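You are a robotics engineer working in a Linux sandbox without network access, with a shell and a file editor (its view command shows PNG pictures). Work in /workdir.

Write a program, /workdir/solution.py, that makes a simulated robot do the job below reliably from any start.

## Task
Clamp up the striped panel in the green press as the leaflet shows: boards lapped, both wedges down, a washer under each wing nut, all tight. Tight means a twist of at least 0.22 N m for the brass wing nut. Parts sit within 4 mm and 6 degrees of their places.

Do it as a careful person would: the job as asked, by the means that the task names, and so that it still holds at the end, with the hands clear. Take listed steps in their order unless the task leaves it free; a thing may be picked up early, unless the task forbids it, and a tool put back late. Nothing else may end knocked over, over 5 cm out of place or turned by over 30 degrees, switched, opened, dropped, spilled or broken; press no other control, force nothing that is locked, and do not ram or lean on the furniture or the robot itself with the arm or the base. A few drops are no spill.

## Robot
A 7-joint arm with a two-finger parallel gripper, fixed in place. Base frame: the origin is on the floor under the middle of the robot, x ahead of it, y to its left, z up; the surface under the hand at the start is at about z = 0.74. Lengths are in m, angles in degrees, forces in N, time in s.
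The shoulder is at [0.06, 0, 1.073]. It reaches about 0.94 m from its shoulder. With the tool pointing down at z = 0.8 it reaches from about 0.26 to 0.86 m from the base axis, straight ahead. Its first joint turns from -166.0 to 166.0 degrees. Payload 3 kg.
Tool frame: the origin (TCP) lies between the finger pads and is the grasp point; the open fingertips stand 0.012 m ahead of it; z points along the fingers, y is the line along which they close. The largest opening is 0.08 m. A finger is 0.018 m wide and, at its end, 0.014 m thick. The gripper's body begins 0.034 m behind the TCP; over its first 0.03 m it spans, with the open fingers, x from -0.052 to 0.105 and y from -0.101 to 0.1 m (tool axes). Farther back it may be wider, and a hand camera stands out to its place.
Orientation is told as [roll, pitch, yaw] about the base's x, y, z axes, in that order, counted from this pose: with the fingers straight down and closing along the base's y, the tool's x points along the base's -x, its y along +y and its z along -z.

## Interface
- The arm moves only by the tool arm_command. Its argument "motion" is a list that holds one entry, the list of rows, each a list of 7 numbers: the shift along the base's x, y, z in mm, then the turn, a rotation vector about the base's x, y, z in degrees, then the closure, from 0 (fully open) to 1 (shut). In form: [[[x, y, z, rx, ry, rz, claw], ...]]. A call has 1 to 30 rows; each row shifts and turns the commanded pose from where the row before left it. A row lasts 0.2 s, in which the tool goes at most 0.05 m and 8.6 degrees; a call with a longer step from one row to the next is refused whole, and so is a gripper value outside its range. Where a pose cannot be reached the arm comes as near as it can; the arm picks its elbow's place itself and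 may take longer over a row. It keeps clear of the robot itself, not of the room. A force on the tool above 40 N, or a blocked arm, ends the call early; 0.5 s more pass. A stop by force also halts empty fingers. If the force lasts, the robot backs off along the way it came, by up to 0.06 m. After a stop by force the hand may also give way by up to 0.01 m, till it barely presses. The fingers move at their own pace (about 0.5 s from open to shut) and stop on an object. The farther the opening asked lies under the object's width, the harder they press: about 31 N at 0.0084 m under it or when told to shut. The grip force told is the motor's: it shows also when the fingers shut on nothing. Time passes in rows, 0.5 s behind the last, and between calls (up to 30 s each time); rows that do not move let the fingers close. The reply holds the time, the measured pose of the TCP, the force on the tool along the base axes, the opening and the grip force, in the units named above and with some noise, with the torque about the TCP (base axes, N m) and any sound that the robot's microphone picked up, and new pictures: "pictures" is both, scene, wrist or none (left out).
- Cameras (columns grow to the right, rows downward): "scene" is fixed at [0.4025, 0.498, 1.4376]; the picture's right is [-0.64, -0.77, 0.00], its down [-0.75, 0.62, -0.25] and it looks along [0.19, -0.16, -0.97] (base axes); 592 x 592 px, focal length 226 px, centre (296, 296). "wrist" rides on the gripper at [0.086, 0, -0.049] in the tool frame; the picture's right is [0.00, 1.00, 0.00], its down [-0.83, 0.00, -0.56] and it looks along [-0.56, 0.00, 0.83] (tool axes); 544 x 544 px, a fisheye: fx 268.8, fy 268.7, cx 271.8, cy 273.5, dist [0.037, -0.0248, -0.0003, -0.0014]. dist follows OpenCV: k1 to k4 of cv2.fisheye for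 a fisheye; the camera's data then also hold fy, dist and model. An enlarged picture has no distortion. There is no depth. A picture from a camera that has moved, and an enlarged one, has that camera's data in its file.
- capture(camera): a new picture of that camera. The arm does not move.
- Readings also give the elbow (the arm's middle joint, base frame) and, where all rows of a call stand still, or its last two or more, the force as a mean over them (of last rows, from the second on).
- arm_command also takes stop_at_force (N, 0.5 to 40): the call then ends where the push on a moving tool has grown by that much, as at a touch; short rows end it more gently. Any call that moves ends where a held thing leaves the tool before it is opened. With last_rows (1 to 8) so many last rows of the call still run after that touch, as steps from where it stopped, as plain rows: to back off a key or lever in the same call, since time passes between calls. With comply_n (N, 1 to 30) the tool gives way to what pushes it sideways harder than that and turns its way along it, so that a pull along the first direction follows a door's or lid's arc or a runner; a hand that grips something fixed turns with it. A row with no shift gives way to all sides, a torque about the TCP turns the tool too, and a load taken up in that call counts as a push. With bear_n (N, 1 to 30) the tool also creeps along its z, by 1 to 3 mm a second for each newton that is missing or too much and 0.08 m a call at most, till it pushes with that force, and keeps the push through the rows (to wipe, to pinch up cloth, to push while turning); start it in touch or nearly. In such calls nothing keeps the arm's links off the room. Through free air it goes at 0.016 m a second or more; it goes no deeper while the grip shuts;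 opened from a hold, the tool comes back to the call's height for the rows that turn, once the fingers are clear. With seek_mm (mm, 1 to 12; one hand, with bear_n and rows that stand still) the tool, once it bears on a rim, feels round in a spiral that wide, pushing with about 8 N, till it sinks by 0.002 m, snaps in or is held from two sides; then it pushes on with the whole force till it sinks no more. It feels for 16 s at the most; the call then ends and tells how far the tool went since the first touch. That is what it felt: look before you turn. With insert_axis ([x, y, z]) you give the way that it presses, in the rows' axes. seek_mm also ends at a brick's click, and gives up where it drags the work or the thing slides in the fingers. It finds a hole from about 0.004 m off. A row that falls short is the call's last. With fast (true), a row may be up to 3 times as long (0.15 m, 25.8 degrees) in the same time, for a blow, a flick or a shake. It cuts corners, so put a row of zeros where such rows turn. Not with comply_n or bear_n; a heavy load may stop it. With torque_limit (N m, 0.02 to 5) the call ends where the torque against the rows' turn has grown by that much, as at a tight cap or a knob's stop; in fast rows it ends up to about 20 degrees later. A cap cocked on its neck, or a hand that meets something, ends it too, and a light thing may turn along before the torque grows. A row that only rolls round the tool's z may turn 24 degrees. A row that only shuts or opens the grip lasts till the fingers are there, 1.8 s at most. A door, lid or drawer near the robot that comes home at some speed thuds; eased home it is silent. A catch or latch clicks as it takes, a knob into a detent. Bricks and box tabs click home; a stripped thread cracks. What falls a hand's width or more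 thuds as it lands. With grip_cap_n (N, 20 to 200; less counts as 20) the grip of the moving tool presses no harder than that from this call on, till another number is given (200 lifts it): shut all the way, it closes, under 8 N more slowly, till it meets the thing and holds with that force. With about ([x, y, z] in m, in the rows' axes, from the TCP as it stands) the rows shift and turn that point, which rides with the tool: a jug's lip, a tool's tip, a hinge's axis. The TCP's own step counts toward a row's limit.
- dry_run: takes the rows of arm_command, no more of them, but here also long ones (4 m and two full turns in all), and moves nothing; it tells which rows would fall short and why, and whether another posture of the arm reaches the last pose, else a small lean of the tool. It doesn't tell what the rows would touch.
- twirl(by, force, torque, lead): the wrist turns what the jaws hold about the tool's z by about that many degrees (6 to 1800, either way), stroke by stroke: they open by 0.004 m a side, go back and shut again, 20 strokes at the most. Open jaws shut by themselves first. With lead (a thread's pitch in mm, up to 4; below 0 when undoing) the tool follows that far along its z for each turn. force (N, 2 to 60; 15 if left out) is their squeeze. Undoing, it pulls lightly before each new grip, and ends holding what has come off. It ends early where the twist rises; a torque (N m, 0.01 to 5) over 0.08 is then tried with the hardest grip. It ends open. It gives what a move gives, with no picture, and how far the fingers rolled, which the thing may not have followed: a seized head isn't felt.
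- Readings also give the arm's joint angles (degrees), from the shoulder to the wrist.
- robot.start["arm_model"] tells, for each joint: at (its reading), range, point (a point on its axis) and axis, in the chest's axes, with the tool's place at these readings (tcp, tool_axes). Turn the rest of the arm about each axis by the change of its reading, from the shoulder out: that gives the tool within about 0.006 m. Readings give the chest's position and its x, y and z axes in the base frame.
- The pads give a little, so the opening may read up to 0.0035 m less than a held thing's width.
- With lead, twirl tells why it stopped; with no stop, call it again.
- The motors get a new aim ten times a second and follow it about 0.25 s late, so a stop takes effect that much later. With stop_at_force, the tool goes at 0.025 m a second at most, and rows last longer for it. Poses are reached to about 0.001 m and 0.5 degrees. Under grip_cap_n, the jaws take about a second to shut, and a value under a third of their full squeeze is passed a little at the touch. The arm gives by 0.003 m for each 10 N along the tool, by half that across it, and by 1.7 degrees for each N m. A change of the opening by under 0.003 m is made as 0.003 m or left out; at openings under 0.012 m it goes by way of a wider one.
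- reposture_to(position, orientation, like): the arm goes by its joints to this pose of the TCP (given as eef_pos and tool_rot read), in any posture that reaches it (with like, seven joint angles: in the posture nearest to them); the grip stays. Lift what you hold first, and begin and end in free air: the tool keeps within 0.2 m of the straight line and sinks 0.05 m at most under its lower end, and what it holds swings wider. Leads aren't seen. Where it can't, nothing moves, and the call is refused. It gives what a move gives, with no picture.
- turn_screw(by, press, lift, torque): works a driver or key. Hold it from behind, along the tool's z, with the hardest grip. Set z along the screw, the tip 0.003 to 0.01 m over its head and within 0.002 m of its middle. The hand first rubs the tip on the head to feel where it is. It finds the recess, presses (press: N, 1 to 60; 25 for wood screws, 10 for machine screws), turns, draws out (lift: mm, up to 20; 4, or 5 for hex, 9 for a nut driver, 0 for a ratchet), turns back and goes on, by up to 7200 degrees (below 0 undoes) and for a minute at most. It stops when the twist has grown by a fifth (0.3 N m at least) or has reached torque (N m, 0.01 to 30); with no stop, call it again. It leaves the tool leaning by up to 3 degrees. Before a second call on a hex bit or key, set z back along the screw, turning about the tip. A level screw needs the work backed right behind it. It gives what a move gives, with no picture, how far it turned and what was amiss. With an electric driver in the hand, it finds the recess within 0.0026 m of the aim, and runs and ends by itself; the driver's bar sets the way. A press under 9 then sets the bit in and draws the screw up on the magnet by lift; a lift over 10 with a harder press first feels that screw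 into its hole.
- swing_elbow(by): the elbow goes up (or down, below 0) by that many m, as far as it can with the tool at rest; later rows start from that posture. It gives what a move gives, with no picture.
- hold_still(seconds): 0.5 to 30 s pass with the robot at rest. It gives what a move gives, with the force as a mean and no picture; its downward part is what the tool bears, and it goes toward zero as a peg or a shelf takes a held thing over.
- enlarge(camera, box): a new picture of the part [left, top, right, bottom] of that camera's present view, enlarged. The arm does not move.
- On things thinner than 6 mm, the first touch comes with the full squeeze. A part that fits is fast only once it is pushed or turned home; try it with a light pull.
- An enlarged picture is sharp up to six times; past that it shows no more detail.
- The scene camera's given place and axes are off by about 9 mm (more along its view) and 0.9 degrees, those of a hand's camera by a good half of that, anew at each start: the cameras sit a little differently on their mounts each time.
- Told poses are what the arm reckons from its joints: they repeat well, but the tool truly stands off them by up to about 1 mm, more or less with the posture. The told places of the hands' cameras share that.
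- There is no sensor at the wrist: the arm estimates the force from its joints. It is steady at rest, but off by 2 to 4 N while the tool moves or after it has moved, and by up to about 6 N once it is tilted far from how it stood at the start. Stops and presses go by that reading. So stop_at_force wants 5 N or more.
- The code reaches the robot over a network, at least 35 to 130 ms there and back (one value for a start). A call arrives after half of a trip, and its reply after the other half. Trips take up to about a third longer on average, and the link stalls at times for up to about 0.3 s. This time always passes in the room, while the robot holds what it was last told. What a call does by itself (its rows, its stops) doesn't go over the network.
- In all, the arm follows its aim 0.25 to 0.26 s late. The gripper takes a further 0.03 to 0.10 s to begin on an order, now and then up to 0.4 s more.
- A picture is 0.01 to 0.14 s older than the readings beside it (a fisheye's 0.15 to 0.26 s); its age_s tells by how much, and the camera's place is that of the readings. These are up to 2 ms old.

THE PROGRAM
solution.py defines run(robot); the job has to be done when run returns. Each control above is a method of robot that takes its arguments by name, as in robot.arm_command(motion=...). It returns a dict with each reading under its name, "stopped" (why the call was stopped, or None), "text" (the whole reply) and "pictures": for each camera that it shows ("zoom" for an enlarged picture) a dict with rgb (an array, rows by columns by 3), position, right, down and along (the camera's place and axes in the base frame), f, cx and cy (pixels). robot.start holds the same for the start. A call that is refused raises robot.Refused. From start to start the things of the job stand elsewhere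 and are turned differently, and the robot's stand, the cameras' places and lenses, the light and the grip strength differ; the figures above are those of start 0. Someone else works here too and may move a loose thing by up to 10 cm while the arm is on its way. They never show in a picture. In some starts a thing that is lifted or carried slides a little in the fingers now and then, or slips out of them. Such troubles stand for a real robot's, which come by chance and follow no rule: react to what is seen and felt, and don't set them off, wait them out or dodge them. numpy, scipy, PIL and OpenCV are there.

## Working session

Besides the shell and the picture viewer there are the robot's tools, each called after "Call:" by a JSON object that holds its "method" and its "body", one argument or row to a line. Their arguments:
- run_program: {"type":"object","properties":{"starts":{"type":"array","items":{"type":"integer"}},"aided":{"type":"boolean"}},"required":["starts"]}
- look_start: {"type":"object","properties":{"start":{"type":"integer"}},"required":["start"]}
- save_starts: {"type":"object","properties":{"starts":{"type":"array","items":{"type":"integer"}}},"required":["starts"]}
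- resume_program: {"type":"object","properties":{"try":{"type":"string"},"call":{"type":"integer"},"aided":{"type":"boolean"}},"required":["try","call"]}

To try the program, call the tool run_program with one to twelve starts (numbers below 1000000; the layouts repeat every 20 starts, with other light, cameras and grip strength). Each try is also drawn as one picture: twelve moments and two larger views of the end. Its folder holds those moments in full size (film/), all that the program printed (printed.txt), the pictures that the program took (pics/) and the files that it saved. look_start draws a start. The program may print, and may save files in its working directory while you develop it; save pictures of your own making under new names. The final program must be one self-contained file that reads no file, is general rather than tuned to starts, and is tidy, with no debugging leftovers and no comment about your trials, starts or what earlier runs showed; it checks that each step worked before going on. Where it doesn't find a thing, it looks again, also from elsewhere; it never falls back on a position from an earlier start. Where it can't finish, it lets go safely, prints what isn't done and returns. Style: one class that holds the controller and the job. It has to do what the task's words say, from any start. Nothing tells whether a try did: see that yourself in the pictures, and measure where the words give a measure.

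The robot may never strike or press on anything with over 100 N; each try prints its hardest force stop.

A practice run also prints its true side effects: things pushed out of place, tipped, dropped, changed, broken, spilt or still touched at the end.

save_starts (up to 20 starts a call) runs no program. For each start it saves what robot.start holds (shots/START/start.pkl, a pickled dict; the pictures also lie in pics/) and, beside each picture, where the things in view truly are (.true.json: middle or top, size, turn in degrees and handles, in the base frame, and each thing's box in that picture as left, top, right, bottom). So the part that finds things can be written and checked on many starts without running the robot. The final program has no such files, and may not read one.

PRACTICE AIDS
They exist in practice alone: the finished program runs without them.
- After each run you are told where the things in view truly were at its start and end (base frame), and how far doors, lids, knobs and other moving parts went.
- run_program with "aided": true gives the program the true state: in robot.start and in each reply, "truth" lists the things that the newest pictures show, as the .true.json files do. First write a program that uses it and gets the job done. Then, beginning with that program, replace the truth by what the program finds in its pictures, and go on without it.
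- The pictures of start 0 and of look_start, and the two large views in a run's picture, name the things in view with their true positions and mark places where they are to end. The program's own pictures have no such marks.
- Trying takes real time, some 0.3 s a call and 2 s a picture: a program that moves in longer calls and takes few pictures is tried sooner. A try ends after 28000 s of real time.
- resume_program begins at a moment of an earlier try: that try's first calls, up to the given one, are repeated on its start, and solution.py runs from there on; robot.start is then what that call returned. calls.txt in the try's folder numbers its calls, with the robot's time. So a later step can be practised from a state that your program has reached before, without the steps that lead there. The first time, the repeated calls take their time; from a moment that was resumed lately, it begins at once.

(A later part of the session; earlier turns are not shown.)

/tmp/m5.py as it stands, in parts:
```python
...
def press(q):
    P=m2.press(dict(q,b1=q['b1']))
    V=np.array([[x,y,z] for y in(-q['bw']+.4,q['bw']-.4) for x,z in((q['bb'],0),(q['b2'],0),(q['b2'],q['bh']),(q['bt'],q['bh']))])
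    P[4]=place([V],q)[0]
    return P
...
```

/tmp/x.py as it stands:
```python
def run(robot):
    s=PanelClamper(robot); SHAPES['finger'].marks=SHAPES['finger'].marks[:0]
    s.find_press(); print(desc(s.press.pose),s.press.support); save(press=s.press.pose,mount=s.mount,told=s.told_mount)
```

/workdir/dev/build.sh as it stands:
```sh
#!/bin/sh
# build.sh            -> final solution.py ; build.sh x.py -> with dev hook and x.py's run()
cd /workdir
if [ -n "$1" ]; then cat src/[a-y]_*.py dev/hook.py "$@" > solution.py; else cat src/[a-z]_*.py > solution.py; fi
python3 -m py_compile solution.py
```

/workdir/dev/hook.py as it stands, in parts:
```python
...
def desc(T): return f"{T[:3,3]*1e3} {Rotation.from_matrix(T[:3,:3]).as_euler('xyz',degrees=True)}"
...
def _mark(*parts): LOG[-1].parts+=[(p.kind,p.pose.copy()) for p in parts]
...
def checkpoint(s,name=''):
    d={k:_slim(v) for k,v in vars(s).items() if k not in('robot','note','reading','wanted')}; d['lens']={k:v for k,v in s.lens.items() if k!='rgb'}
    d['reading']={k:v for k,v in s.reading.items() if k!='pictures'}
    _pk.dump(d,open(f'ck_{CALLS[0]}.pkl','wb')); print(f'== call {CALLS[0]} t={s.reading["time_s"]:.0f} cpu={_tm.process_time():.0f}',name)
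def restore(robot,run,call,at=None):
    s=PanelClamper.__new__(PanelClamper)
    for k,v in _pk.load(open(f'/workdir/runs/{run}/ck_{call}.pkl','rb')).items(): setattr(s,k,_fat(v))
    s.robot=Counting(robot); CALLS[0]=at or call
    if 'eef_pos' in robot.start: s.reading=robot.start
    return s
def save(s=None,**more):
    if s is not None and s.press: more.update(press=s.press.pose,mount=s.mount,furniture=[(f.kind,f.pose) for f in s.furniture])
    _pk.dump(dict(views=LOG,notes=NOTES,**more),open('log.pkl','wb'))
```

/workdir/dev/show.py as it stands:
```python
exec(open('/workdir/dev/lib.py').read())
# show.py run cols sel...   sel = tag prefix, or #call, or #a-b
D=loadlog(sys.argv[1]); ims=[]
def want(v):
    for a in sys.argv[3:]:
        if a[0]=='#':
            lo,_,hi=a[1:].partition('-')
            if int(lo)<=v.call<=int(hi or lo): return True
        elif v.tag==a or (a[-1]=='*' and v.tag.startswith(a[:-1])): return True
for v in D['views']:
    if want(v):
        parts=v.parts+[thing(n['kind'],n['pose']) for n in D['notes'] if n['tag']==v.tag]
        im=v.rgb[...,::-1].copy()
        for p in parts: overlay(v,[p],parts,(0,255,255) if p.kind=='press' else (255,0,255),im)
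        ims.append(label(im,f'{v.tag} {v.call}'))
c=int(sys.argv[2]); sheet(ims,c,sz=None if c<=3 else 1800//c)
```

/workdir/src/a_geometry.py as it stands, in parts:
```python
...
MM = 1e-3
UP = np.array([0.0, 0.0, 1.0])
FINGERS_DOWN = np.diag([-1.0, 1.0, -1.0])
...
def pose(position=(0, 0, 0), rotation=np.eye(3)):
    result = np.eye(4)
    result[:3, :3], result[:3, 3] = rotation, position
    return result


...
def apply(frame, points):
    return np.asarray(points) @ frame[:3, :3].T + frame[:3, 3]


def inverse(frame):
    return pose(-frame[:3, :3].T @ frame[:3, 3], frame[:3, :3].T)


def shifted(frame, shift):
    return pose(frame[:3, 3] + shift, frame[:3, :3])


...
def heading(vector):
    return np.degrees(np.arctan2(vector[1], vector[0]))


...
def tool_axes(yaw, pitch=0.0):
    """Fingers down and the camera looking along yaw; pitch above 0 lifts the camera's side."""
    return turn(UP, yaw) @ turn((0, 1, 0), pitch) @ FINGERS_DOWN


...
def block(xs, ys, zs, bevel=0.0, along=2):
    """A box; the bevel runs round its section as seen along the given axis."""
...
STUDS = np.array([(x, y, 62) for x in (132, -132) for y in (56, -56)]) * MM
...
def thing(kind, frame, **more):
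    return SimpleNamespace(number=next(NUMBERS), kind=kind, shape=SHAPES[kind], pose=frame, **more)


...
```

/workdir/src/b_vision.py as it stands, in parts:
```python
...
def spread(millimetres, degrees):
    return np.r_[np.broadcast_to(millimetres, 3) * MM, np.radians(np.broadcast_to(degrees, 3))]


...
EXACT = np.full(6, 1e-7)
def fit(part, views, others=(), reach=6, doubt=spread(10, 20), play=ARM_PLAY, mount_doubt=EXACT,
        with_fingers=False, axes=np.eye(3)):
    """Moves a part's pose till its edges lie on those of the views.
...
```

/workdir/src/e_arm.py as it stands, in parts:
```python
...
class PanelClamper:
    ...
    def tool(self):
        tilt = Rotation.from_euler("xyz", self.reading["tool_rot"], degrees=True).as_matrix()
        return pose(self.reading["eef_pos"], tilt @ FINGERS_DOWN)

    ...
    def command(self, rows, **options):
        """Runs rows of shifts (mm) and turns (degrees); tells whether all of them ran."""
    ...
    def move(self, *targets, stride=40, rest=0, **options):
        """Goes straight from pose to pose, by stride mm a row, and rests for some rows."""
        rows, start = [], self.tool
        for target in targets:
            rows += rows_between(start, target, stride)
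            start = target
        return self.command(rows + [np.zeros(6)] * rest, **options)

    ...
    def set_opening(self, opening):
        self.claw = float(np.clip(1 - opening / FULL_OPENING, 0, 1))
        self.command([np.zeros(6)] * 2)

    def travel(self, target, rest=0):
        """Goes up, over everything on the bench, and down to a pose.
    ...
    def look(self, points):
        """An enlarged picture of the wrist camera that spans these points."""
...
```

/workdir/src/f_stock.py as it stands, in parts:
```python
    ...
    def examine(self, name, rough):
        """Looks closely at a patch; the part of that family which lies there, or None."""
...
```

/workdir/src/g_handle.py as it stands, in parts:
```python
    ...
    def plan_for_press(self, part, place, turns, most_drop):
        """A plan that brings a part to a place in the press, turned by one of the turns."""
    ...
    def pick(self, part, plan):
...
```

Call:
{"method": "resume_program", "body": {
  "try": "023_start0",
  "call": 633
}}

```text
start 0: the program ran to its end; ended at 1088 s after 27 calls; force stops 0; side effects: bp nut3 is still touched; picture: runs/024_start0/film.png
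truly, at the start (base frame, m): walnut edge board middle [0.543, 0.47, 0.755], turned -82.0 degrees; pale lapped board middle [0.517, 0.66, 0.755], turned -82.0 degrees; walnut lapped board middle [0.288, 0.632, 0.755], turned -1.0 degrees; pale lapped board middle [0.534, 0.534, 0.755], turned -82.0 degrees; walnut lapped board middle [0.525, 0.597, 0.755], turned -82.0 degrees; pale edge board middle [0.398, 0.583, 0.755], turned 8.0 degrees; beech wedge middle [0.335, 0.464, 0.774], turned -123.0 degrees; beech wedge middle [0.321, 0.414, 0.774], turned 31.0 degrees; oak caul middle [0.536, 0.021, 0.756], turned 2.0 degrees; thick washer middle [0.564, -0.184, 0.758], turned -88.0 degrees; oak caul middle [0.538, -0.027, 0.756], turned 2.0 degrees; thick washer middle [0.604, -0.182, 0.758], turned -88.0 degrees; oak caul middle [0.54, -0.075, 0.756], turned 2.0 degrees; thick washer middle [0.643, -0.18, 0.758], turned -88.0 degrees; oak caul middle [0.542, -0.123, 0.756], turned 2.0 degrees; thick washer middle [0.683, -0.179, 0.758], turned -88.0 degrees
truly, at the end (base frame, m): walnut edge board middle [0.5, 0.326, 0.783], turned -83.0 degrees; pale lapped board middle [0.511, 0.237, 0.783], turned -83.0 degrees; walnut lapped board middle [0.515, 0.208, 0.783], turned -83.0 degrees; pale lapped board middle [0.505, 0.297, 0.783], turned -83.0 degrees; walnut lapped board middle [0.508, 0.267, 0.783], turned -83.0 degrees; pale edge board middle [0.519, 0.177, 0.783], turned -83.0 degrees; beech wedge middle [0.544, 0.149, 0.786], turned 97.0 degrees; beech wedge middle [0.501, 0.144, 0.786], turned -83.0 degrees; oak caul middle [0.454, 0.236, 0.798], turned 97.0 degrees; thick washer middle [0.439, 0.368, 0.808], turned 41.0 degrees; oak caul middle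 [0.566, 0.251, 0.798], turned 97.0 degrees; thick washer middle [0.551, 0.382, 0.808], turned -79.0 degrees; oak caul middle [0.566, 0.249, 0.768], turned 97.0 degrees; thick washer middle [0.471, 0.106, 0.808], turned -80.0 degrees; oak caul middle [0.455, 0.236, 0.768], turned 97.0 degrees; thick washer middle [0.582, 0.12, 0.808], turned -82.0 degrees
  56.61  70.24] [  0.    0.  146.8] q7 -131 [ 1.45  0.33 -0.1 ] Tz -0.120 op 18.1 t 1044.2
turned [132.77  57.69  69.64] [  0.1   0.1 -33.7] q7 30 [ 0.51  2.56 -0.7 ] Tz -0.060 op 18.1 t 1047.8
nut [131.6   57.08  60.49] [  -0.      0.08 -128.76] 0.22
shut [131.72  56.51  70.14] [  0.1   0.4 146.5] q7 -131 [ 1.22 -0.75  0.2 ] Tz -0.100 op 18.1 t 1056.2
turned [132.78  57.79  69.54] [  0.    0.1 -33.8] q7 30 [2.3  3.24 2.41] Tz -0.010 op 18.1 t 1059.5
nut [131.68  57.02  59.93] [  -0.01    0.08 -127.6 ] 0.32
shut [131.83  56.6   69.14] [  0.2  -0.2 146.5] q7 -131 [0.43 0.25 1.1 ] Tz -0.140 op 18.1 t 1068.0
   [649] arm_command stopped: stopped in row 8: the torque grew by the amount asked; the commanded pose is now the measured one [0.0, 1.8, 0.1] [-0.01, 0.09, -0.09]
turned [132.07  57.68  68.84] [-0.1 -0.1  9. ] q7 -8 [-1.79  0.22  0.1 ] Tz -0.090 op 18.1 t 1071.0
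== call 649 t=1071 cpu=1 tight?
time_s: 1071.0
eef_pos: [0.5828, 0.1195, 0.828]
tool_rot: [-0.1, -0.1, 9.0]
force: [0.0, 1.8, 0.1]
ft_torque: [-0.01, 0.09, -0.09]
gripper_width: 0.0181
gripper_force: 31.1
joint angles: [35.4, 23.7, -21.1, 129.6, 17.1, 29.1, -8.0]
elbow: [0.2379, 0.09, 1.3309]
joints allow a turn about the tool's z of: [150.0, -250.0]
chest position: [0.0, -0.0, 1.073]
chest axes: [[1.0, 0.0, 0.0], [0.0, 1.0, 0.0002], [0.0, -0.0002, 1.0]]
stopped in row 8: the torque grew by the amount asked; the commanded pose is now the measured one
rest [132.07  57.68  68.84] [-0.2 -0.1  9. ] q7 -8 [-0.98  0.22  0.2 ] Tz -0.140 op 18.1 t 1072.4
rest [132.07  57.68  68.84] [-0.2 -0.2  9. ] q7 -8 [-0.78  0.2   0.1 ] Tz -0.140 op 18.1 t 1073.8
rest [132.07  57.68  68.84] [-0.2 -0.2  9. ] q7 -8 [-0.89  0.11 -0.  ] Tz -0.140 op 18.1 t 1075.2
rest [132.07  57.68  68.84] [-0.2 -0.2  9. ] q7 -8 [-0.69  0.08 -0.  ] Tz -0.130 op 18.1 t 1076.6
rest [132.07  57.68  68.84] [-0.2 -0.2  9. ] q7 -8 [-0.68  0.18  0.2 ] Tz -0.130 op 18.1 t 1078.0
more [132.17  57.67  68.84] [-0.1 -0.2  6.2] q7 -6 [-0.01  0.71 -0.9 ] Tz -0.100 op 18.1 t 1079.6
more [132.17  57.67  68.84] [-0.1 -0.2  3.4] q7 -3 [0.38 0.66 0.3 ] Tz -0.100 op 18.1 t 1081.2
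more [132.17  57.67  68.84] [-0.1 -0.2  0.2] q7 -0 [0.82 0.1  0.1 ] Tz -0.090 op 18.1 t 1082.9
more [132.17  57.67  68.84] [-0.1 -0.2 -2.8] q7 3 [ 1.76 -0.41  0.2 ] Tz -0.020 op 18.1 t 1084.5
more [132.26  57.65  68.84] [-0.1 -0.2 -6. ] q7 6 [0.86 1.31 0.5 ] Tz -0.150 op 18.1 t 1086.1
more [132.26  57.65  68.84] [-0.1 -0.2 -8.8] q7 8 [ 1.77 -1.22  0.8 ] Tz 0.080 op 18.1 t 1087.7
```

```bash
cd /workdir && cat runs/024_start0/printed.txt
```

```text
[11.7, 15.3, 1.2, 130.2, 0.1, 34.6, -107.2]
nut [131.57  57.11  60.76] [  -0.      0.07 -129.72] 0.66
shut [131.73  56.61  70.24] [  0.    0.  146.8] q7 -131 [ 1.45  0.33 -0.1 ] Tz -0.120 op 18.1 t 1044.2
turned [132.77  57.69  69.64] [  0.1   0.1 -33.7] q7 30 [ 0.51  2.56 -0.7 ] Tz -0.060 op 18.1 t 1047.8
nut [131.6   57.08  60.49] [  -0.      0.08 -128.76] 0.22
shut [131.72  56.51  70.14] [  0.1   0.4 146.5] q7 -131 [ 1.22 -0.75  0.2 ] Tz -0.100 op 18.1 t 1056.2
turned [132.78  57.79  69.54] [  0.    0.1 -33.8] q7 30 [2.3  3.24 2.41] Tz -0.010 op 18.1 t 1059.5
nut [131.68  57.02  59.93] [  -0.01    0.08 -127.6 ] 0.32
shut [131.83  56.6   69.14] [  0.2  -0.2 146.5] q7 -131 [0.43 0.25 1.1 ] Tz -0.140 op 18.1 t 1068.0
   [649] arm_command stopped: stopped in row 8: the torque grew by the amount asked; the commanded pose is now the measured one [0.0, 1.8, 0.1] [-0.01, 0.09, -0.09]
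turned [132.07  57.68  68.84] [-0.1 -0.1  9. ] q7 -8 [-1.79  0.22  0.1 ] Tz -0.090 op 18.1 t 1071.0
== call 649 t=1071 cpu=1 tight?
time_s: 1071.0
eef_pos: [0.5828, 0.1195, 0.828]
tool_rot: [-0.1, -0.1, 9.0]
force: [0.0, 1.8, 0.1]
ft_torque: [-0.01, 0.09, -0.09]
gripper_width: 0.0181
gripper_force: 31.1
joint angles: [35.4, 23.7, -21.1, 129.6, 17.1, 29.1, -8.0]
elbow: [0.2379, 0.09, 1.3309]
joints allow a turn about the tool's z of: [150.0, -250.0]
chest position: [0.0, -0.0, 1.073]
chest axes: [[1.0, 0.0, 0.0], [0.0, 1.0, 0.0002], [0.0, -0.0002, 1.0]]
stopped in row 8: the torque grew by the amount asked; the commanded pose is now the measured one
rest [132.07  57.68  68.84] [-0.2 -0.1  9. ] q7 -8 [-0.98  0.22  0.2 ] Tz -0.140 op 18.1 t 1072.4
rest [132.07  57.68  68.84] [-0.2 -0.2  9. ] q7 -8 [-0.78  0.2   0.1 ] Tz -0.140 op 18.1 t 1073.8
rest [132.07  57.68  68.84] [-0.2 -0.2  9. ] q7 -8 [-0.89  0.11 -0.  ] Tz -0.140 op 18.1 t 1075.2
rest [132.07  57.68  68.84] [-0.2 -0.2  9. ] q7 -8 [-0.69  0.08 -0.  ] Tz -0.130 op 18.1 t 1076.6
rest [132.07  57.68  68.84] [-0.2 -0.2  9. ] q7 -8 [-0.68  0.18  0.2 ] Tz -0.130 op 18.1 t 1078.0
more [132.17  57.67  68.84] [-0.1 -0.2  6.2] q7 -6 [-0.01  0.71 -0.9 ] Tz -0.100 op 18.1 t 1079.6
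more [132.17  57.67  68.84] [-0.1 -0.2  3.4] q7 -3 [0.38 0.66 0.3 ] Tz -0.100 op 18.1 t 1081.2
more [132.17  57.67  68.84] [-0.1 -0.2  0.2] q7 -0 [0.82 0.1  0.1 ] Tz -0.090 op 18.1 t 1082.9
more [132.17  57.67  68.84] [-0.1 -0.2 -2.8] q7 3 [ 1.76 -0.41  0.2 ] Tz -0.020 op 18.1 t 1084.5
more [132.26  57.65  68.84] [-0.1 -0.2 -6. ] q7 6 [0.86 1.31 0.5 ] Tz -0.150 op 18.1 t 1086.1
more [132.26  57.65  68.84] [-0.1 -0.2 -8.8] q7 8 [ 1.77 -1.22  0.8 ] Tz 0.080 op 18.1 t 1087.7
```

```bash
cd /workdir && cat > /tmp/r8.py <<'E'
def run(robot):
    s=restore(robot,'024_start0',649)
    P=s.press.pose; inP=lambda: apply(inverse(P),s.tool[:3,3])*1e3
    def st(t=''): print(t,inP(),'yaw %.1f'%s.reading['tool_rot'][2],P[:3,:3].T@s.reading['force'],'Tz %.3f'%s.reading['ft_torque'][2],'op %.1f'%(s.opening*1e3))
    Z=np.zeros(6); s.held=None
    try:
        at=lambda z,yaw: pose(apply(P,np.array([132,57,z])*MM),tool_axes(yaw))
        z=68.8; done=False
        s.command([[0,0,0,0,0,-14]]*3)
        for k in range(14):
            yaw=s.reading['tool_rot'][2]+180
            s.set_opening(0.05); s.move(at(z+4,yaw),at(z,yaw),rest=2)
            v=s.look(apply(s.tool, block((-25, 25), (-25, 25), (-10, 25)) * MM))
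            nut=thing('nut',at(z-9.5,yaw)@pose(rotation=FINGERS_DOWN))
            fit(nut,[v],s.fixed,reach=2,doubt=spread((.5,.5,2),(.1,.1,5)),play=EXACT); _mark(nut); print('nut',desc(inverse(P)@nut.pose),'%.2f'%nut.support)
            s.set_opening(0); st('shut')
            if k<3:
                s.command([[0,0,-0.08,0,0,-20]]*9); st('turned')
            else:
                if k==3: checkpoint(s,'near')
                for i in range(18):
                    s.command([[0,0,-0.02,0,0,-5]]*2); T=s.reading['ft_torque'][2]; print('%.2f'%T,end=' ')
                    if T>0.3: done=True; break
                print(); st('turned')
            z-=0.62
            if done: break
        checkpoint(s,'tight')
        for i in range(8):
            s.command([[0,0,0,0,0,-3]]+[Z]*2); st('more')
            if abs(s.reading['ft_torque'][2])>0.7: break
        s.look(apply(s.tool, block((-25, 25), (-25, 25), (-10, 25)) * MM))
    finally: save(s)
E
dev/build.sh /tmp/r8.py
```

```text
(no output)
```

Call:
{"method": "resume_program", "body": {
  "try": "024_start0",
  "call": 649
}}

```text
start 0: the program ran to its end; ended at 1352 s after 216 calls; force stops 0; side effects: bp nut3 is still touched; picture: runs/025_start0/film.png
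truly, at the start (base frame, m): walnut edge board middle [0.543, 0.47, 0.755], turned -82.0 degrees; pale lapped board middle [0.517, 0.66, 0.755], turned -82.0 degrees; walnut lapped board middle [0.288, 0.632, 0.755], turned -1.0 degrees; pale lapped board middle [0.534, 0.534, 0.755], turned -82.0 degrees; walnut lapped board middle [0.525, 0.597, 0.755], turned -82.0 degrees; pale edge board middle [0.398, 0.583, 0.755], turned 8.0 degrees; beech wedge middle [0.335, 0.464, 0.774], turned -123.0 degrees; beech wedge middle [0.321, 0.414, 0.774], turned 31.0 degrees; oak caul middle [0.536, 0.021, 0.756], turned 2.0 degrees; thick washer middle [0.564, -0.184, 0.758], turned -88.0 degrees; oak caul middle [0.538, -0.027, 0.756], turned 2.0 degrees; thick washer middle [0.604, -0.182, 0.758], turned -88.0 degrees; oak caul middle [0.54, -0.075, 0.756], turned 2.0 degrees; thick washer middle [0.643, -0.18, 0.758], turned -88.0 degrees; oak caul middle [0.542, -0.123, 0.756], turned 2.0 degrees; thick washer middle [0.683, -0.179, 0.758], turned -88.0 degrees
truly, at the end (base frame, m): walnut edge board middle [0.5, 0.326, 0.783], turned -83.0 degrees; pale lapped board middle [0.511, 0.237, 0.783], turned -83.0 degrees; walnut lapped board middle [0.515, 0.208, 0.783], turned -83.0 degrees; pale lapped board middle [0.505, 0.297, 0.783], turned -83.0 degrees; walnut lapped board middle [0.509, 0.267, 0.783], turned -83.0 degrees; pale edge board middle [0.519, 0.177, 0.783], turned -82.0 degrees; beech wedge middle [0.544, 0.149, 0.786], turned 97.0 degrees; beech wedge middle [0.501, 0.144, 0.786], turned -83.0 degrees; oak caul middle [0.455, 0.236, 0.798], turned 97.0 degrees; thick washer middle [0.44, 0.368, 0.808], turned 41.0 degrees; oak caul middle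 [0.567, 0.25, 0.806], turned 97.0 degrees; thick washer middle [0.551, 0.379, 0.829], turned -70.0 degrees; oak caul middle [0.567, 0.249, 0.768], turned 97.0 degrees; thick washer middle [0.471, 0.106, 0.808], turned -80.0 degrees; oak caul middle [0.455, 0.236, 0.768], turned 97.0 degrees; thick washer middle [0.583, 0.119, 0.803], turned -85.0 degrees
] Tz -0.100 op 18.1
-0.02 -0.06 -0.10 0.07 -0.06 -0.08 -0.09 -0.04 0.00 -0.12 0.02 -0.14 0.07 -0.13 -0.06 -0.06 -0.02 -0.09 
turned [132.52  57.22  66.14] yaw -34.0 [ 0.86  0.41 -4.2 ] Tz -0.090 op 18.1
nut [132.27  57.12  56.06] [  -0.01    0.07 -127.34] 0.76
shut [132.44  57.44  65.14] yaw 145.8 [ 0.5  -0.06  1.5 ] Tz -0.060 op 18.1
-0.04 -0.06 -0.16 -0.04 -0.16 0.01 0.01 -0.04 -0.05 -0.04 -0.08 -0.02 0.03 -0.07 0.05 -0.02 -0.17 0.04 
turned [132.28  56.95  64.94] yaw -33.9 [ 1.   -0.02 -0.2 ] Tz 0.040 op 18.1
nut [132.36  57.08  55.5 ] [  -0.01    0.07 -126.54] 0.76
shut [132.73  57.3   65.84] yaw 146.1 [ 0.93 -0.62  0.6 ] Tz -0.100 op 18.1
-0.08 0.10 -0.03 0.03 -0.08 0.00 -0.11 -0.02 -0.08 0.00 0.00 -0.01 0.04 -0.11 -0.10 0.02 0.04 0.00 
turned [132.11  57.17  65.14] yaw -33.9 [-2.55 -1.1   0.2 ] Tz 0.000 op 18.1
nut [132.26  57.18  54.67] [  -0.02    0.06 -126.86] 0.66
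shut [132.49  57.03  64.24] yaw 146.1 [ 0.69 -0.08  0.3 ] Tz -0.170 op 18.1
0.00 -0.03 -0.06 -0.02 -0.01 0.02 -0.02 0.04 -0.08 0.02 0.01 -0.06 0.04 -0.08 -0.10 -0.10 -0.02 -0.03 
turned [132.62  57.22  63.74] yaw -34.0 [ 0.42 -0.66  0.6 ] Tz -0.030 op 18.1
nut [132.48  56.96  54.28] [  -0.01    0.06 -125.23] 0.75
shut [132.55  57.52  64.74] yaw 146.0 [0.56 0.43 2.  ] Tz -0.050 op 18.1
-0.07 0.03 -0.13 -0.19 0.04 -0.05 -0.04 -0.09 0.12 0.00 0.00 -0.06 -0.08 -0.15 -0.05 -0.02 -0.05 0.04 
turned [132.28  56.95  64.04] yaw -34.0 [-0.99 -0.69  2.3 ] Tz 0.040 op 18.1
nut [132.25  57.15  53.55] [  -0.      0.08 -124.18] 0.73
shut [132.65  57.51  63.24] yaw 146.2 [ 1.12  0.07 -0.4 ] Tz -0.010 op 18.1
-0.10 -0.06 0.03 -0.12 -0.15 0.00 -0.04 0.03 -0.04 -0.03 0.07 -0.05 -0.07 -0.13 -0.08 0.06 -0.08 -0.15 
turned [132.32  57.25  62.84] yaw -33.6 [ 0.64  1.13 -0.1 ] Tz -0.150 op 17.8
nut [132.22  57.3   52.92] [  -0.01    0.06 -124.88] 0.62
shut [132.34  57.45  63.24] yaw 146.2 [ 1.35  0.34 -0.9 ] Tz -0.070 op 17.8
-0.13 -0.02 -0.01 -0.08 0.05 -0.07 0.02 -0.03 -0.01 0.08 -0.08 -0.07 -0.09 0.07 -0.10 -0.08 -0.08 -0.07 
turned [132.22  57.26  63.04] yaw -33.7 [ 0.26 -2.04 -3.7 ] Tz -0.070 op 17.6
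nut [132.2   56.96  52.28] [  -0.03    0.08 -132.61] 0.37
shut [132.23  57.36  61.64] yaw 146.2 [ 0.84 -0.51  1.7 ] Tz -0.020 op 17.6
-0.04 -0.02 0.02 0.03 -0.06 0.02 0.08 -0.03 -0.07 -0.04 -0.01 -0.06 -0.08 0.09 -0.09 0.16 0.16 1.57 
turned [132.26  57.56  61.34] yaw -31.0 [3.85 1.04 0.7 ] Tz 1.570 op 20.4
== call 863 t=1350 cpu=3 tight
more [132.29  57.86  61.34] yaw -33.7 [2.65 1.09 0.1 ] Tz 1.660 op 22.1
```

```bash
cd /workdir && head -22 runs/025_start0/printed.txt; python3 dev/show.py 025_start0 4 '#649-990'
```

```text
nut [132.35  56.94  59.28] [  -0.01    0.06 -128.47] 0.75
shut [132.5   57.12  69.04] yaw 146.5 [0.73 0.21 0.2 ] Tz -0.050 op 18.1
turned [132.17  56.86  68.54] yaw -33.8 [ 0.07 -2.73  0.7 ] Tz -0.050 op 18.1
nut [132.27  57.02  58.87] [  -0.02    0.06 -128.62] 0.76
shut [132.63  57.31  67.04] yaw 145.9 [ 0.77  0.51 -0.4 ] Tz -0.030 op 18.1
turned [132.29  57.05  66.44] yaw -34.1 [-0.75 -2.83  0.9 ] Tz -0.090 op 18.1
nut [132.47  56.99  57.94] [  -0.01    0.06 -128.83] 0.73
shut [132.71  57.2   68.74] yaw 145.6 [1.02 0.08 0.3 ] Tz -0.160 op 18.1
turned [132.27  56.85  67.94] yaw -34.4 [ 1.3  -1.77 -0.9 ] Tz -0.010 op 18.1
nut [132.62  57.14  57.41] [  -0.02    0.05 -128.98] 0.75
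shut [132.86  57.59  66.34] yaw 145.6 [ 1.21  0.86 -0.9 ] Tz 0.040 op 18.1
== call 669 t=1114 cpu=1 near
-0.05 0.04 -0.02 -0.13 0.05 -0.02 -0.10 -0.02 -0.02 -0.01 -0.02 -0.05 -0.05 -0.15 0.00 -0.09 -0.02 -0.04 
turned [132.06  56.78  65.94] yaw -34.0 [-1.01 -2.5  -0.1 ] Tz -0.040 op 18.1
nut [132.43  57.19  56.91] [  -0.01    0.06 -127.65] 0.73
shut [132.29  57.05  66.64] yaw 145.8 [0.29 0.77 1.9 ] Tz -0.100 op 18.1
-0.02 -0.06 -0.10 0.07 -0.06 -0.08 -0.09 -0.04 0.00 -0.12 0.02 -0.14 0.07 -0.13 -0.06 -0.06 -0.02 -0.09 
turned [132.52  57.22  66.14] yaw -34.0 [ 0.86  0.41 -4.2 ] Tz -0.090 op 18.1
nut [132.27  57.12  56.06] [  -0.01    0.07 -127.34] 0.76
shut [132.44  57.44  65.14] yaw 145.8 [ 0.5  -0.06  1.5 ] Tz -0.060 op 18.1
-0.04 -0.06 -0.16 -0.04 -0.16 0.01 0.01 -0.04 -0.05 -0.04 -0.08 -0.02 0.03 -0.07 0.05 -0.02 -0.17 0.04 
turned [132.28  56.95  64.94] yaw -33.9 [ 1.   -0.02 -0.2 ] Tz 0.040 op 18.1
```

View /tmp/a.png

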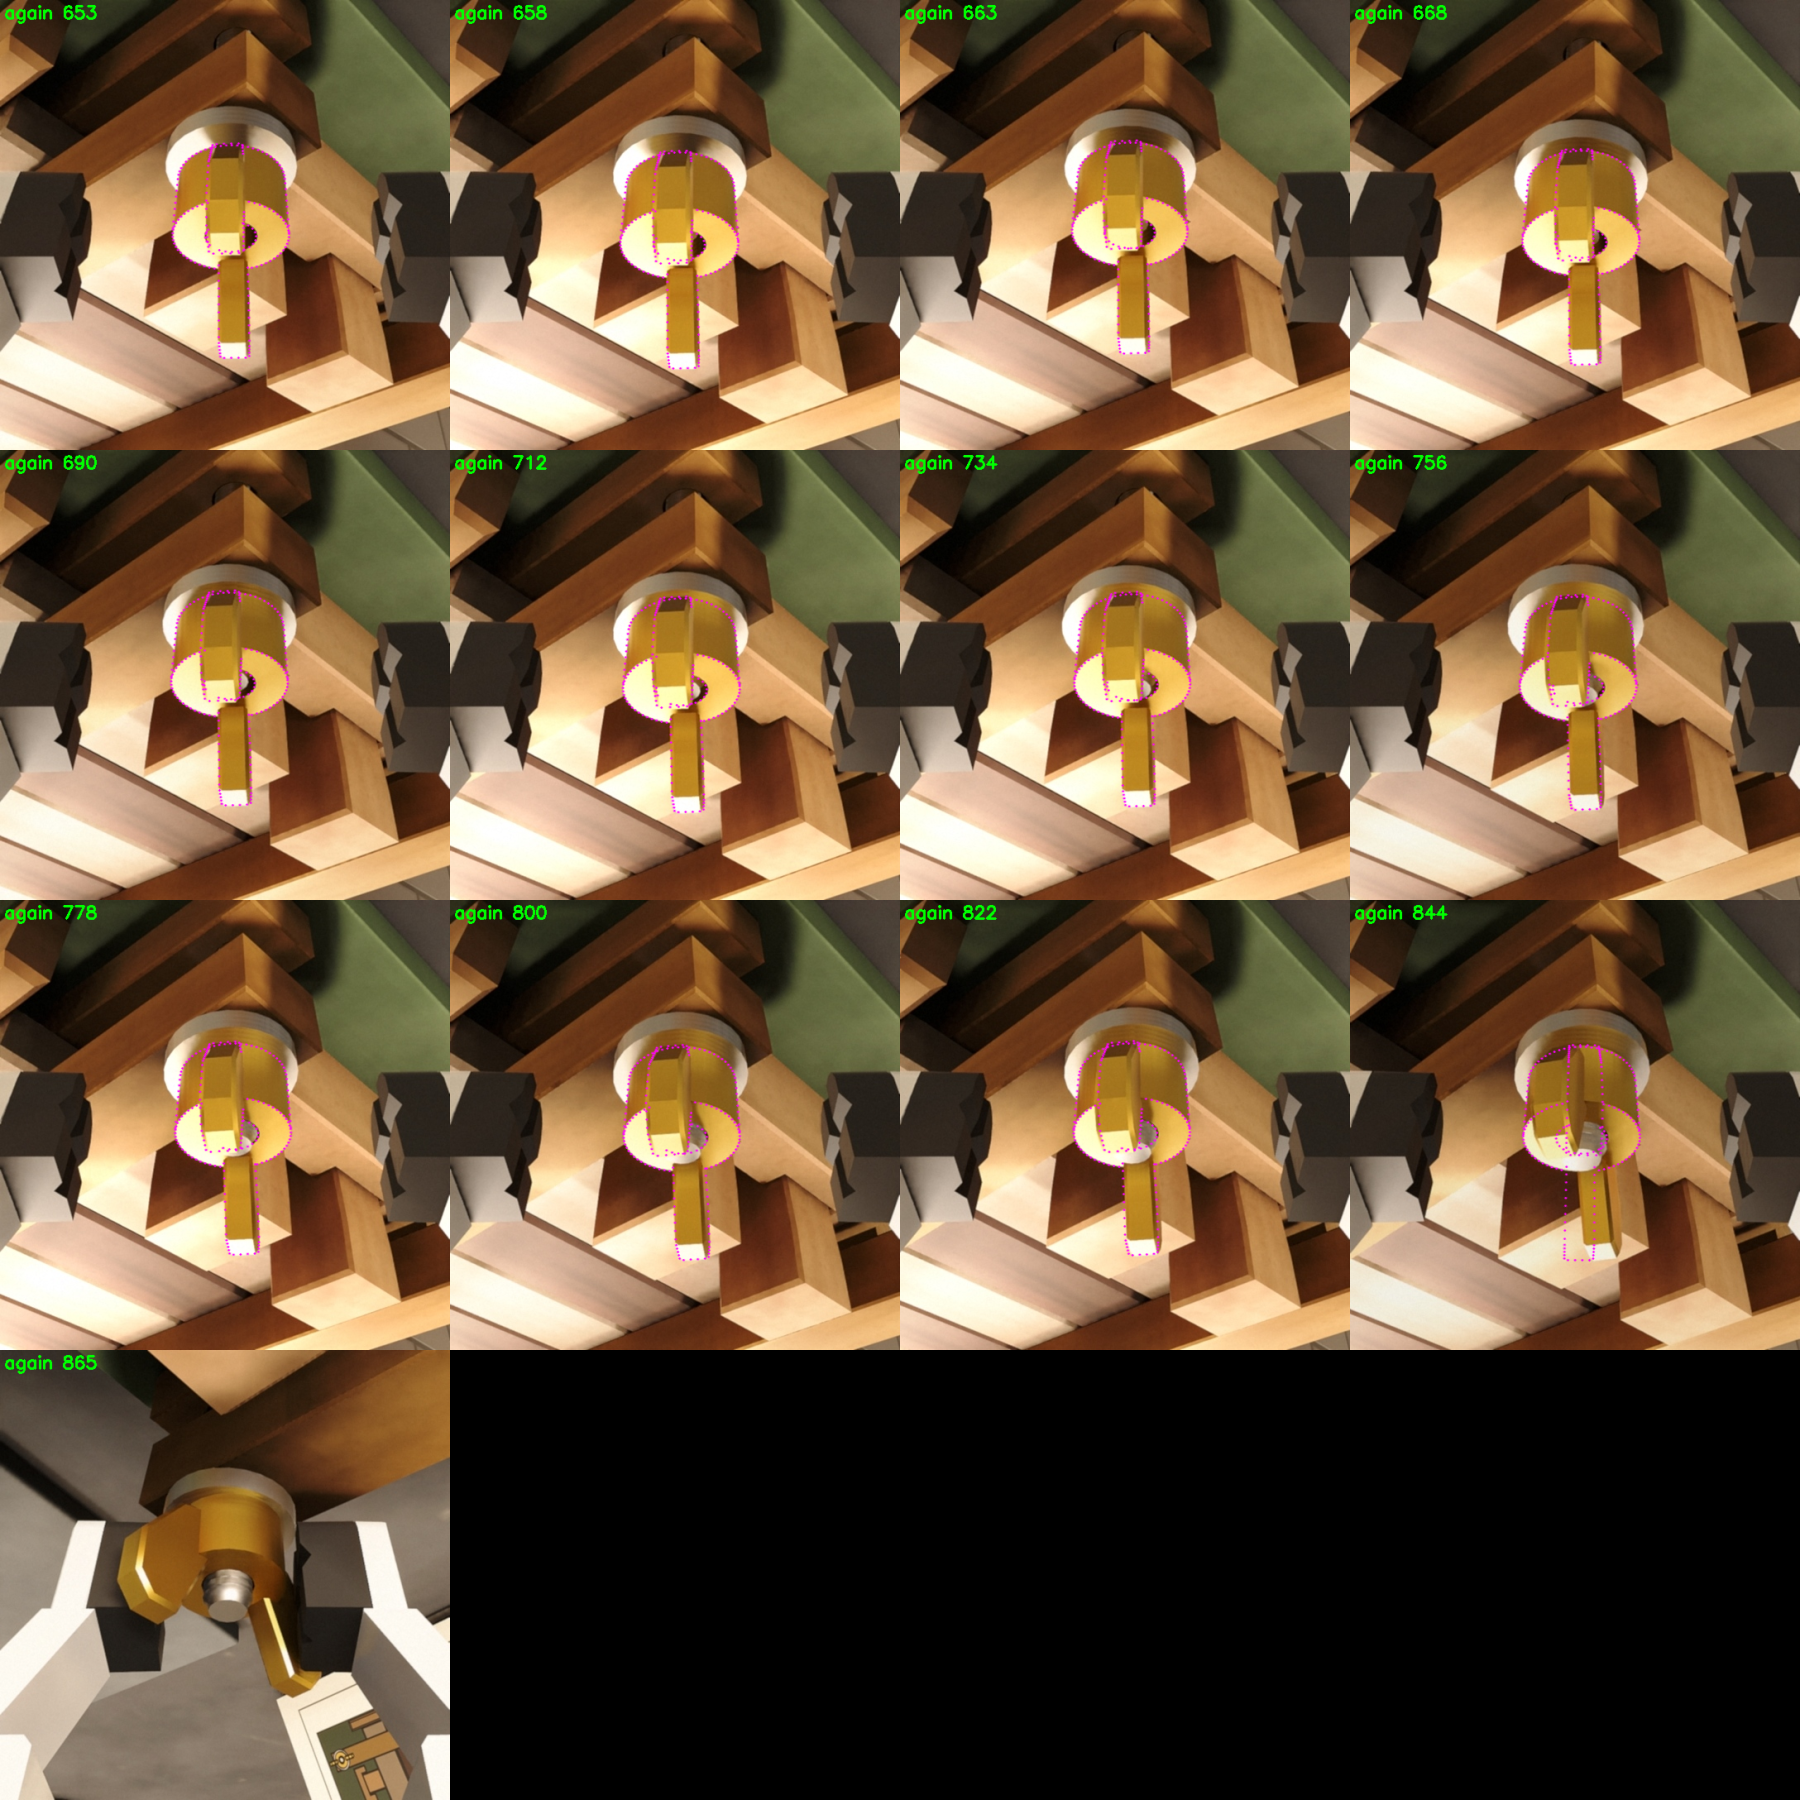

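```bash
cd /workdir
cat > /tmp/r8.py <<'E'
def run(robot):
    s=restore(robot,'025_start0',669)
    P=s.press.pose; inP=lambda: apply(inverse(P),s.tool[:3,3])*1e3
    def st(t=''): print(t,inP(),'yaw %.1f'%s.reading['tool_rot'][2],P[:3,:3].T@s.reading['force'],'Tz %.3f'%s.reading['ft_torque'][2],'op %.1f'%(s.opening*1e3))
    Z=np.zeros(6); s.held=None
    def see(x,y,z,yaw):
        at=lambda z,yaw: pose(apply(P,np.array([x,y,z])*MM),tool_axes(yaw))
        v=s.look(apply(s.tool, block((-25, 25), (-25, 25), (-10, 28)) * MM))
        nut=thing('nut',at(z,yaw)@pose(rotation=FINGERS_DOWN)); w=thing('washer',at(48,0)@pose(rotation=FINGERS_DOWN))
        fit(nut,[v],s.fixed,reach=2,doubt=spread((.5,.5,2),(.1,.1,5)),play=EXACT); w.pose[:2,3]=nut.pose[:2,3]
        fit(w,[v],[nut],reach=1.5,doubt=spread((.25,.25,1),.1),play=EXACT); _mark(nut,w)
        print('nut',desc(inverse(P)@nut.pose),'%.2f'%nut.support,'washer',desc(inverse(P)@w.pose),'%.2f'%w.support); return (inverse(P)@nut.pose)[:3,3]/MM
    try:
        s.set_opening(0.05); s.move(shifted(s.tool,0.04*UP))
        s.loose=[]
        part=s.examine('nut',P@pose(np.array([424.7,-76.1,-4])*MM)); s.loose.append(part)
        x,y,_=STUDS[2]/MM
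        plan=s.plan_for_press(part,P@pose(np.array([x,y,67.5])*MM),(0,),0.02); s.pick(part,plan)
        yaw=heading(apply(P,STUDS[2]))+135; y+=1
        at=lambda z,yaw: pose(apply(P,np.array([x,y,z])*MM),tool_axes(yaw))
        up=(inverse(part.in_hand))[2,3]/MM
        s.travel(at(75+up,yaw),rest=2); checkpoint(s,'hover2')
        s.move(at(61.5+up,yaw),stride=1.5,rest=2); st('down')
        z=63.1
        for k in range(14):
            s.command([[0,0,-0.07,0,0,-20]]*9); z-=0.625
            s.set_opening(0.05); s.move(at(z+13,yaw),at(z+9.5,yaw),rest=2)
            if k%3==0 or z<58: z=see(x,y,z,yaw)[2]
            if z<56.8: break
            s.set_opening(0)
        checkpoint(s,'both near')
        done=False
        for k in range(4):
            s.set_opening(0); st('shut')
            for i in range(45):
                s.command([[0,0,0,0,0,-4]]); T=s.reading['ft_torque'][2]; print('%.2f'%T,end=' ')
                if T>0.5: done=True; break
            print(); st('turned'); s.look(apply(s.tool, block((-25, 25), (-25, 25), (-10, 28)) * MM))
            if done: break
            z-=0.6; s.set_opening(0.05); s.move(at(z+13,yaw),at(z+9.5,yaw),rest=2); see(x,y,z,yaw)
        checkpoint(s,'tight')
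    finally: save(s)
E
dev/build.sh /tmp/r8.py
```

```text
(no output)
```

Call:
{"method": "resume_program", "body": {
  "try": "025_start0",
  "call": 669
}}

```text
start 0: the program ran to its end; ended at 1348 s after 156 calls; force stops 0; side effects: bp nut2 is still touched; picture: runs/026_start0/film.png
truly, at the start (base frame, m): walnut edge board middle [0.543, 0.47, 0.755], turned -82.0 degrees; pale lapped board middle [0.517, 0.66, 0.755], turned -82.0 degrees; walnut lapped board middle [0.288, 0.632, 0.755], turned -1.0 degrees; pale lapped board middle [0.534, 0.534, 0.755], turned -82.0 degrees; walnut lapped board middle [0.525, 0.597, 0.755], turned -82.0 degrees; pale edge board middle [0.398, 0.583, 0.755], turned 8.0 degrees; beech wedge middle [0.335, 0.464, 0.774], turned -123.0 degrees; beech wedge middle [0.321, 0.414, 0.774], turned 31.0 degrees; oak caul middle [0.536, 0.021, 0.756], turned 2.0 degrees; thick washer middle [0.564, -0.184, 0.758], turned -88.0 degrees; oak caul middle [0.538, -0.027, 0.756], turned 2.0 degrees; thick washer middle [0.604, -0.182, 0.758], turned -88.0 degrees; oak caul middle [0.54, -0.075, 0.756], turned 2.0 degrees; thick washer middle [0.643, -0.18, 0.758], turned -88.0 degrees; oak caul middle [0.542, -0.123, 0.756], turned 2.0 degrees; thick washer middle [0.683, -0.179, 0.758], turned -88.0 degrees
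truly, at the end (base frame, m): walnut edge board middle [0.5, 0.327, 0.783], turned -83.0 degrees; pale lapped board middle [0.511, 0.238, 0.783], turned -83.0 degrees; walnut lapped board middle [0.514, 0.208, 0.783], turned -83.0 degrees; pale lapped board middle [0.505, 0.297, 0.783], turned -83.0 degrees; walnut lapped board middle [0.508, 0.268, 0.783], turned -83.0 degrees; pale edge board middle [0.518, 0.177, 0.783], turned -83.0 degrees; beech wedge middle [0.544, 0.15, 0.786], turned 97.0 degrees; beech wedge middle [0.5, 0.145, 0.786], turned -84.0 degrees; oak caul middle [0.454, 0.237, 0.798], turned 97.0 degrees; thick washer middle [0.44, 0.369, 0.808], turned 40.0 degrees; oak caul middle [0.566, 0.251, 0.799], turned 97.0 degrees; thick washer middle [0.55, 0.382, 0.808], turned -79.0 degrees; oak caul middle [0.566, 0.25, 0.768], turned 97.0 degrees; thick washer middle [0.471, 0.107, 0.808], turned -80.0 degrees; oak caul middle [0.454, 0.237, 0.768], turned 97.0 degrees; brass wing nut middle [0.446, -0.189, 0.759], turned -88.0 degrees
nut0 nut  [ 485.31 -187.03  752.85] [  0.36   0.01 -87.46] sup 0.79   cpu 1.6 
  plan nut [ 485.31 -187.03  752.85] grip [ 0.  0. 11.] [180.   0.  -0.] slack 5.0 drop 0.0 cost 1.6 cpu 0.2
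  again [-0.09 -0.22 -0.03] rot 0.0 sup 0.69
== call 685 t=1146 cpu=3 hover2
down [-131.63   56.88   73.47] yaw 169.9 [2.54 0.2  1.2 ] Tz 0.050 op 18.1
nut [-131.94   56.64   62.9 ] [   0.02    0.07 -107.06] 0.72 washer [-132.07   56.93   48.36] [-0.03 -0.07 83.11] 0.88
nut [-132.25   56.89   60.75] [  -0.01    0.06 -107.13] 0.72 washer [-132.45   57.23   48.07] [-0.03 -0.07 83.11] 0.89
nut [-132.12   56.37   59.15] [   0.03    0.07 -104.95] 0.75 washer [-132.39   56.69   48.5 ] [-0.03 -0.07 83.11] 0.93
nut [-132.37   57.23   57.48] [   0.      0.07 -111.41] 0.41 washer [-132.47   57.49   47.7 ] [-0.04 -0.08 83.11] 0.79
nut [-132.22   57.24   56.89] [   0.      0.07 -109.91] 0.35 washer [-132.34   57.5    47.78] [-0.04 -0.08 83.11] 0.81
nut [-132.42   57.23   56.26] [   0.01    0.07 -109.71] 0.34 washer [-132.52   57.49   47.81] [-0.04 -0.08 83.11] 0.81
== call 735 t=1270 cpu=4 both near
shut [-132.49   57.3    65.67] yaw 169.5 [ 1.27 -1.16 -0.4 ] Tz 0.030 op 17.0
0.03 -0.14 -0.05 0.02 0.05 -0.08 0.07 0.04 -0.05 0.01 0.04 -0.02 -0.06 -0.06 -0.07 -0.04 -0.01 0.08 0.00 -0.05 0.02 0.11 -0.03 0.03 0.04 -0.05 0.03 0.13 -0.06 -0.16 -0.14 0.08 0.01 0.16 -0.03 -0.01 -0.04 -0.06 -0.12 -0.01 0.01 0.04 0.03 -0.12 -0.13 
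turned [-132.24   57.67   65.07] yaw -10.4 [ 2.78 -0.34  1.6 ] Tz -0.130 op 17.0
nut [-132.34   57.19   55.63] [   0.01    0.07 -109.92] 0.32 washer [-132.42   57.44   47.87] [-0.04 -0.08 83.11] 0.85
shut [-132.4    57.18   66.87] yaw 169.9 [ 0.2  -0.02 -0.2 ] Tz -0.090 op 17.0
-0.01 -0.02 0.00 -0.09 0.03 0.02 -0.11 -0.18 -0.06 -0.06 -0.05 0.00 -0.05 0.01 0.03 0.08 -0.05 -0.01 0.07 0.00 -0.06 0.10 0.14 0.13 0.07 0.04 0.15 0.04 0.20 0.22 0.30 0.17 0.30 0.22 0.33 0.45 0.38 0.61 
turned [-132.36   57.48   66.47] yaw 19.1 [2.64 0.18 0.8 ] Tz 0.610 op 18.1
== call 825 t=1348 cpu=4 tight
```

```bash
cd /workdir && head -12 runs/026_start0/printed.txt; python3 dev/show.py 026_start0 4 '#680-990'
```

```text
nut0 nut  [ 485.31 -187.03  752.85] [  0.36   0.01 -87.46] sup 0.79   cpu 1.6 
  plan nut [ 485.31 -187.03  752.85] grip [ 0.  0. 11.] [180.   0.  -0.] slack 5.0 drop 0.0 cost 1.6 cpu 0.2
  again [-0.09 -0.22 -0.03] rot 0.0 sup 0.69
== call 685 t=1146 cpu=3 hover2
down [-131.63   56.88   73.47] yaw 169.9 [2.54 0.2  1.2 ] Tz 0.050 op 18.1
nut [-131.94   56.64   62.9 ] [   0.02    0.07 -107.06] 0.72 washer [-132.07   56.93   48.36] [-0.03 -0.07 83.11] 0.88
nut [-132.25   56.89   60.75] [  -0.01    0.06 -107.13] 0.72 washer [-132.45   57.23   48.07] [-0.03 -0.07 83.11] 0.89
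nut [-132.12   56.37   59.15] [   0.03    0.07 -104.95] 0.75 washer [-132.39   56.69   48.5 ] [-0.03 -0.07 83.11] 0.93
nut [-132.37   57.23   57.48] [   0.      0.07 -111.41] 0.41 washer [-132.47   57.49   47.7 ] [-0.04 -0.08 83.11] 0.79
nut [-132.22   57.24   56.89] [   0.      0.07 -109.91] 0.35 washer [-132.34   57.5    47.78] [-0.04 -0.08 83.11] 0.81
nut [-132.42   57.23   56.26] [   0.01    0.07 -109.71] 0.34 washer [-132.52   57.49   47.81] [-0.04 -0.08 83.11] 0.81
== call 735 t=1270 cpu=4 both near
```

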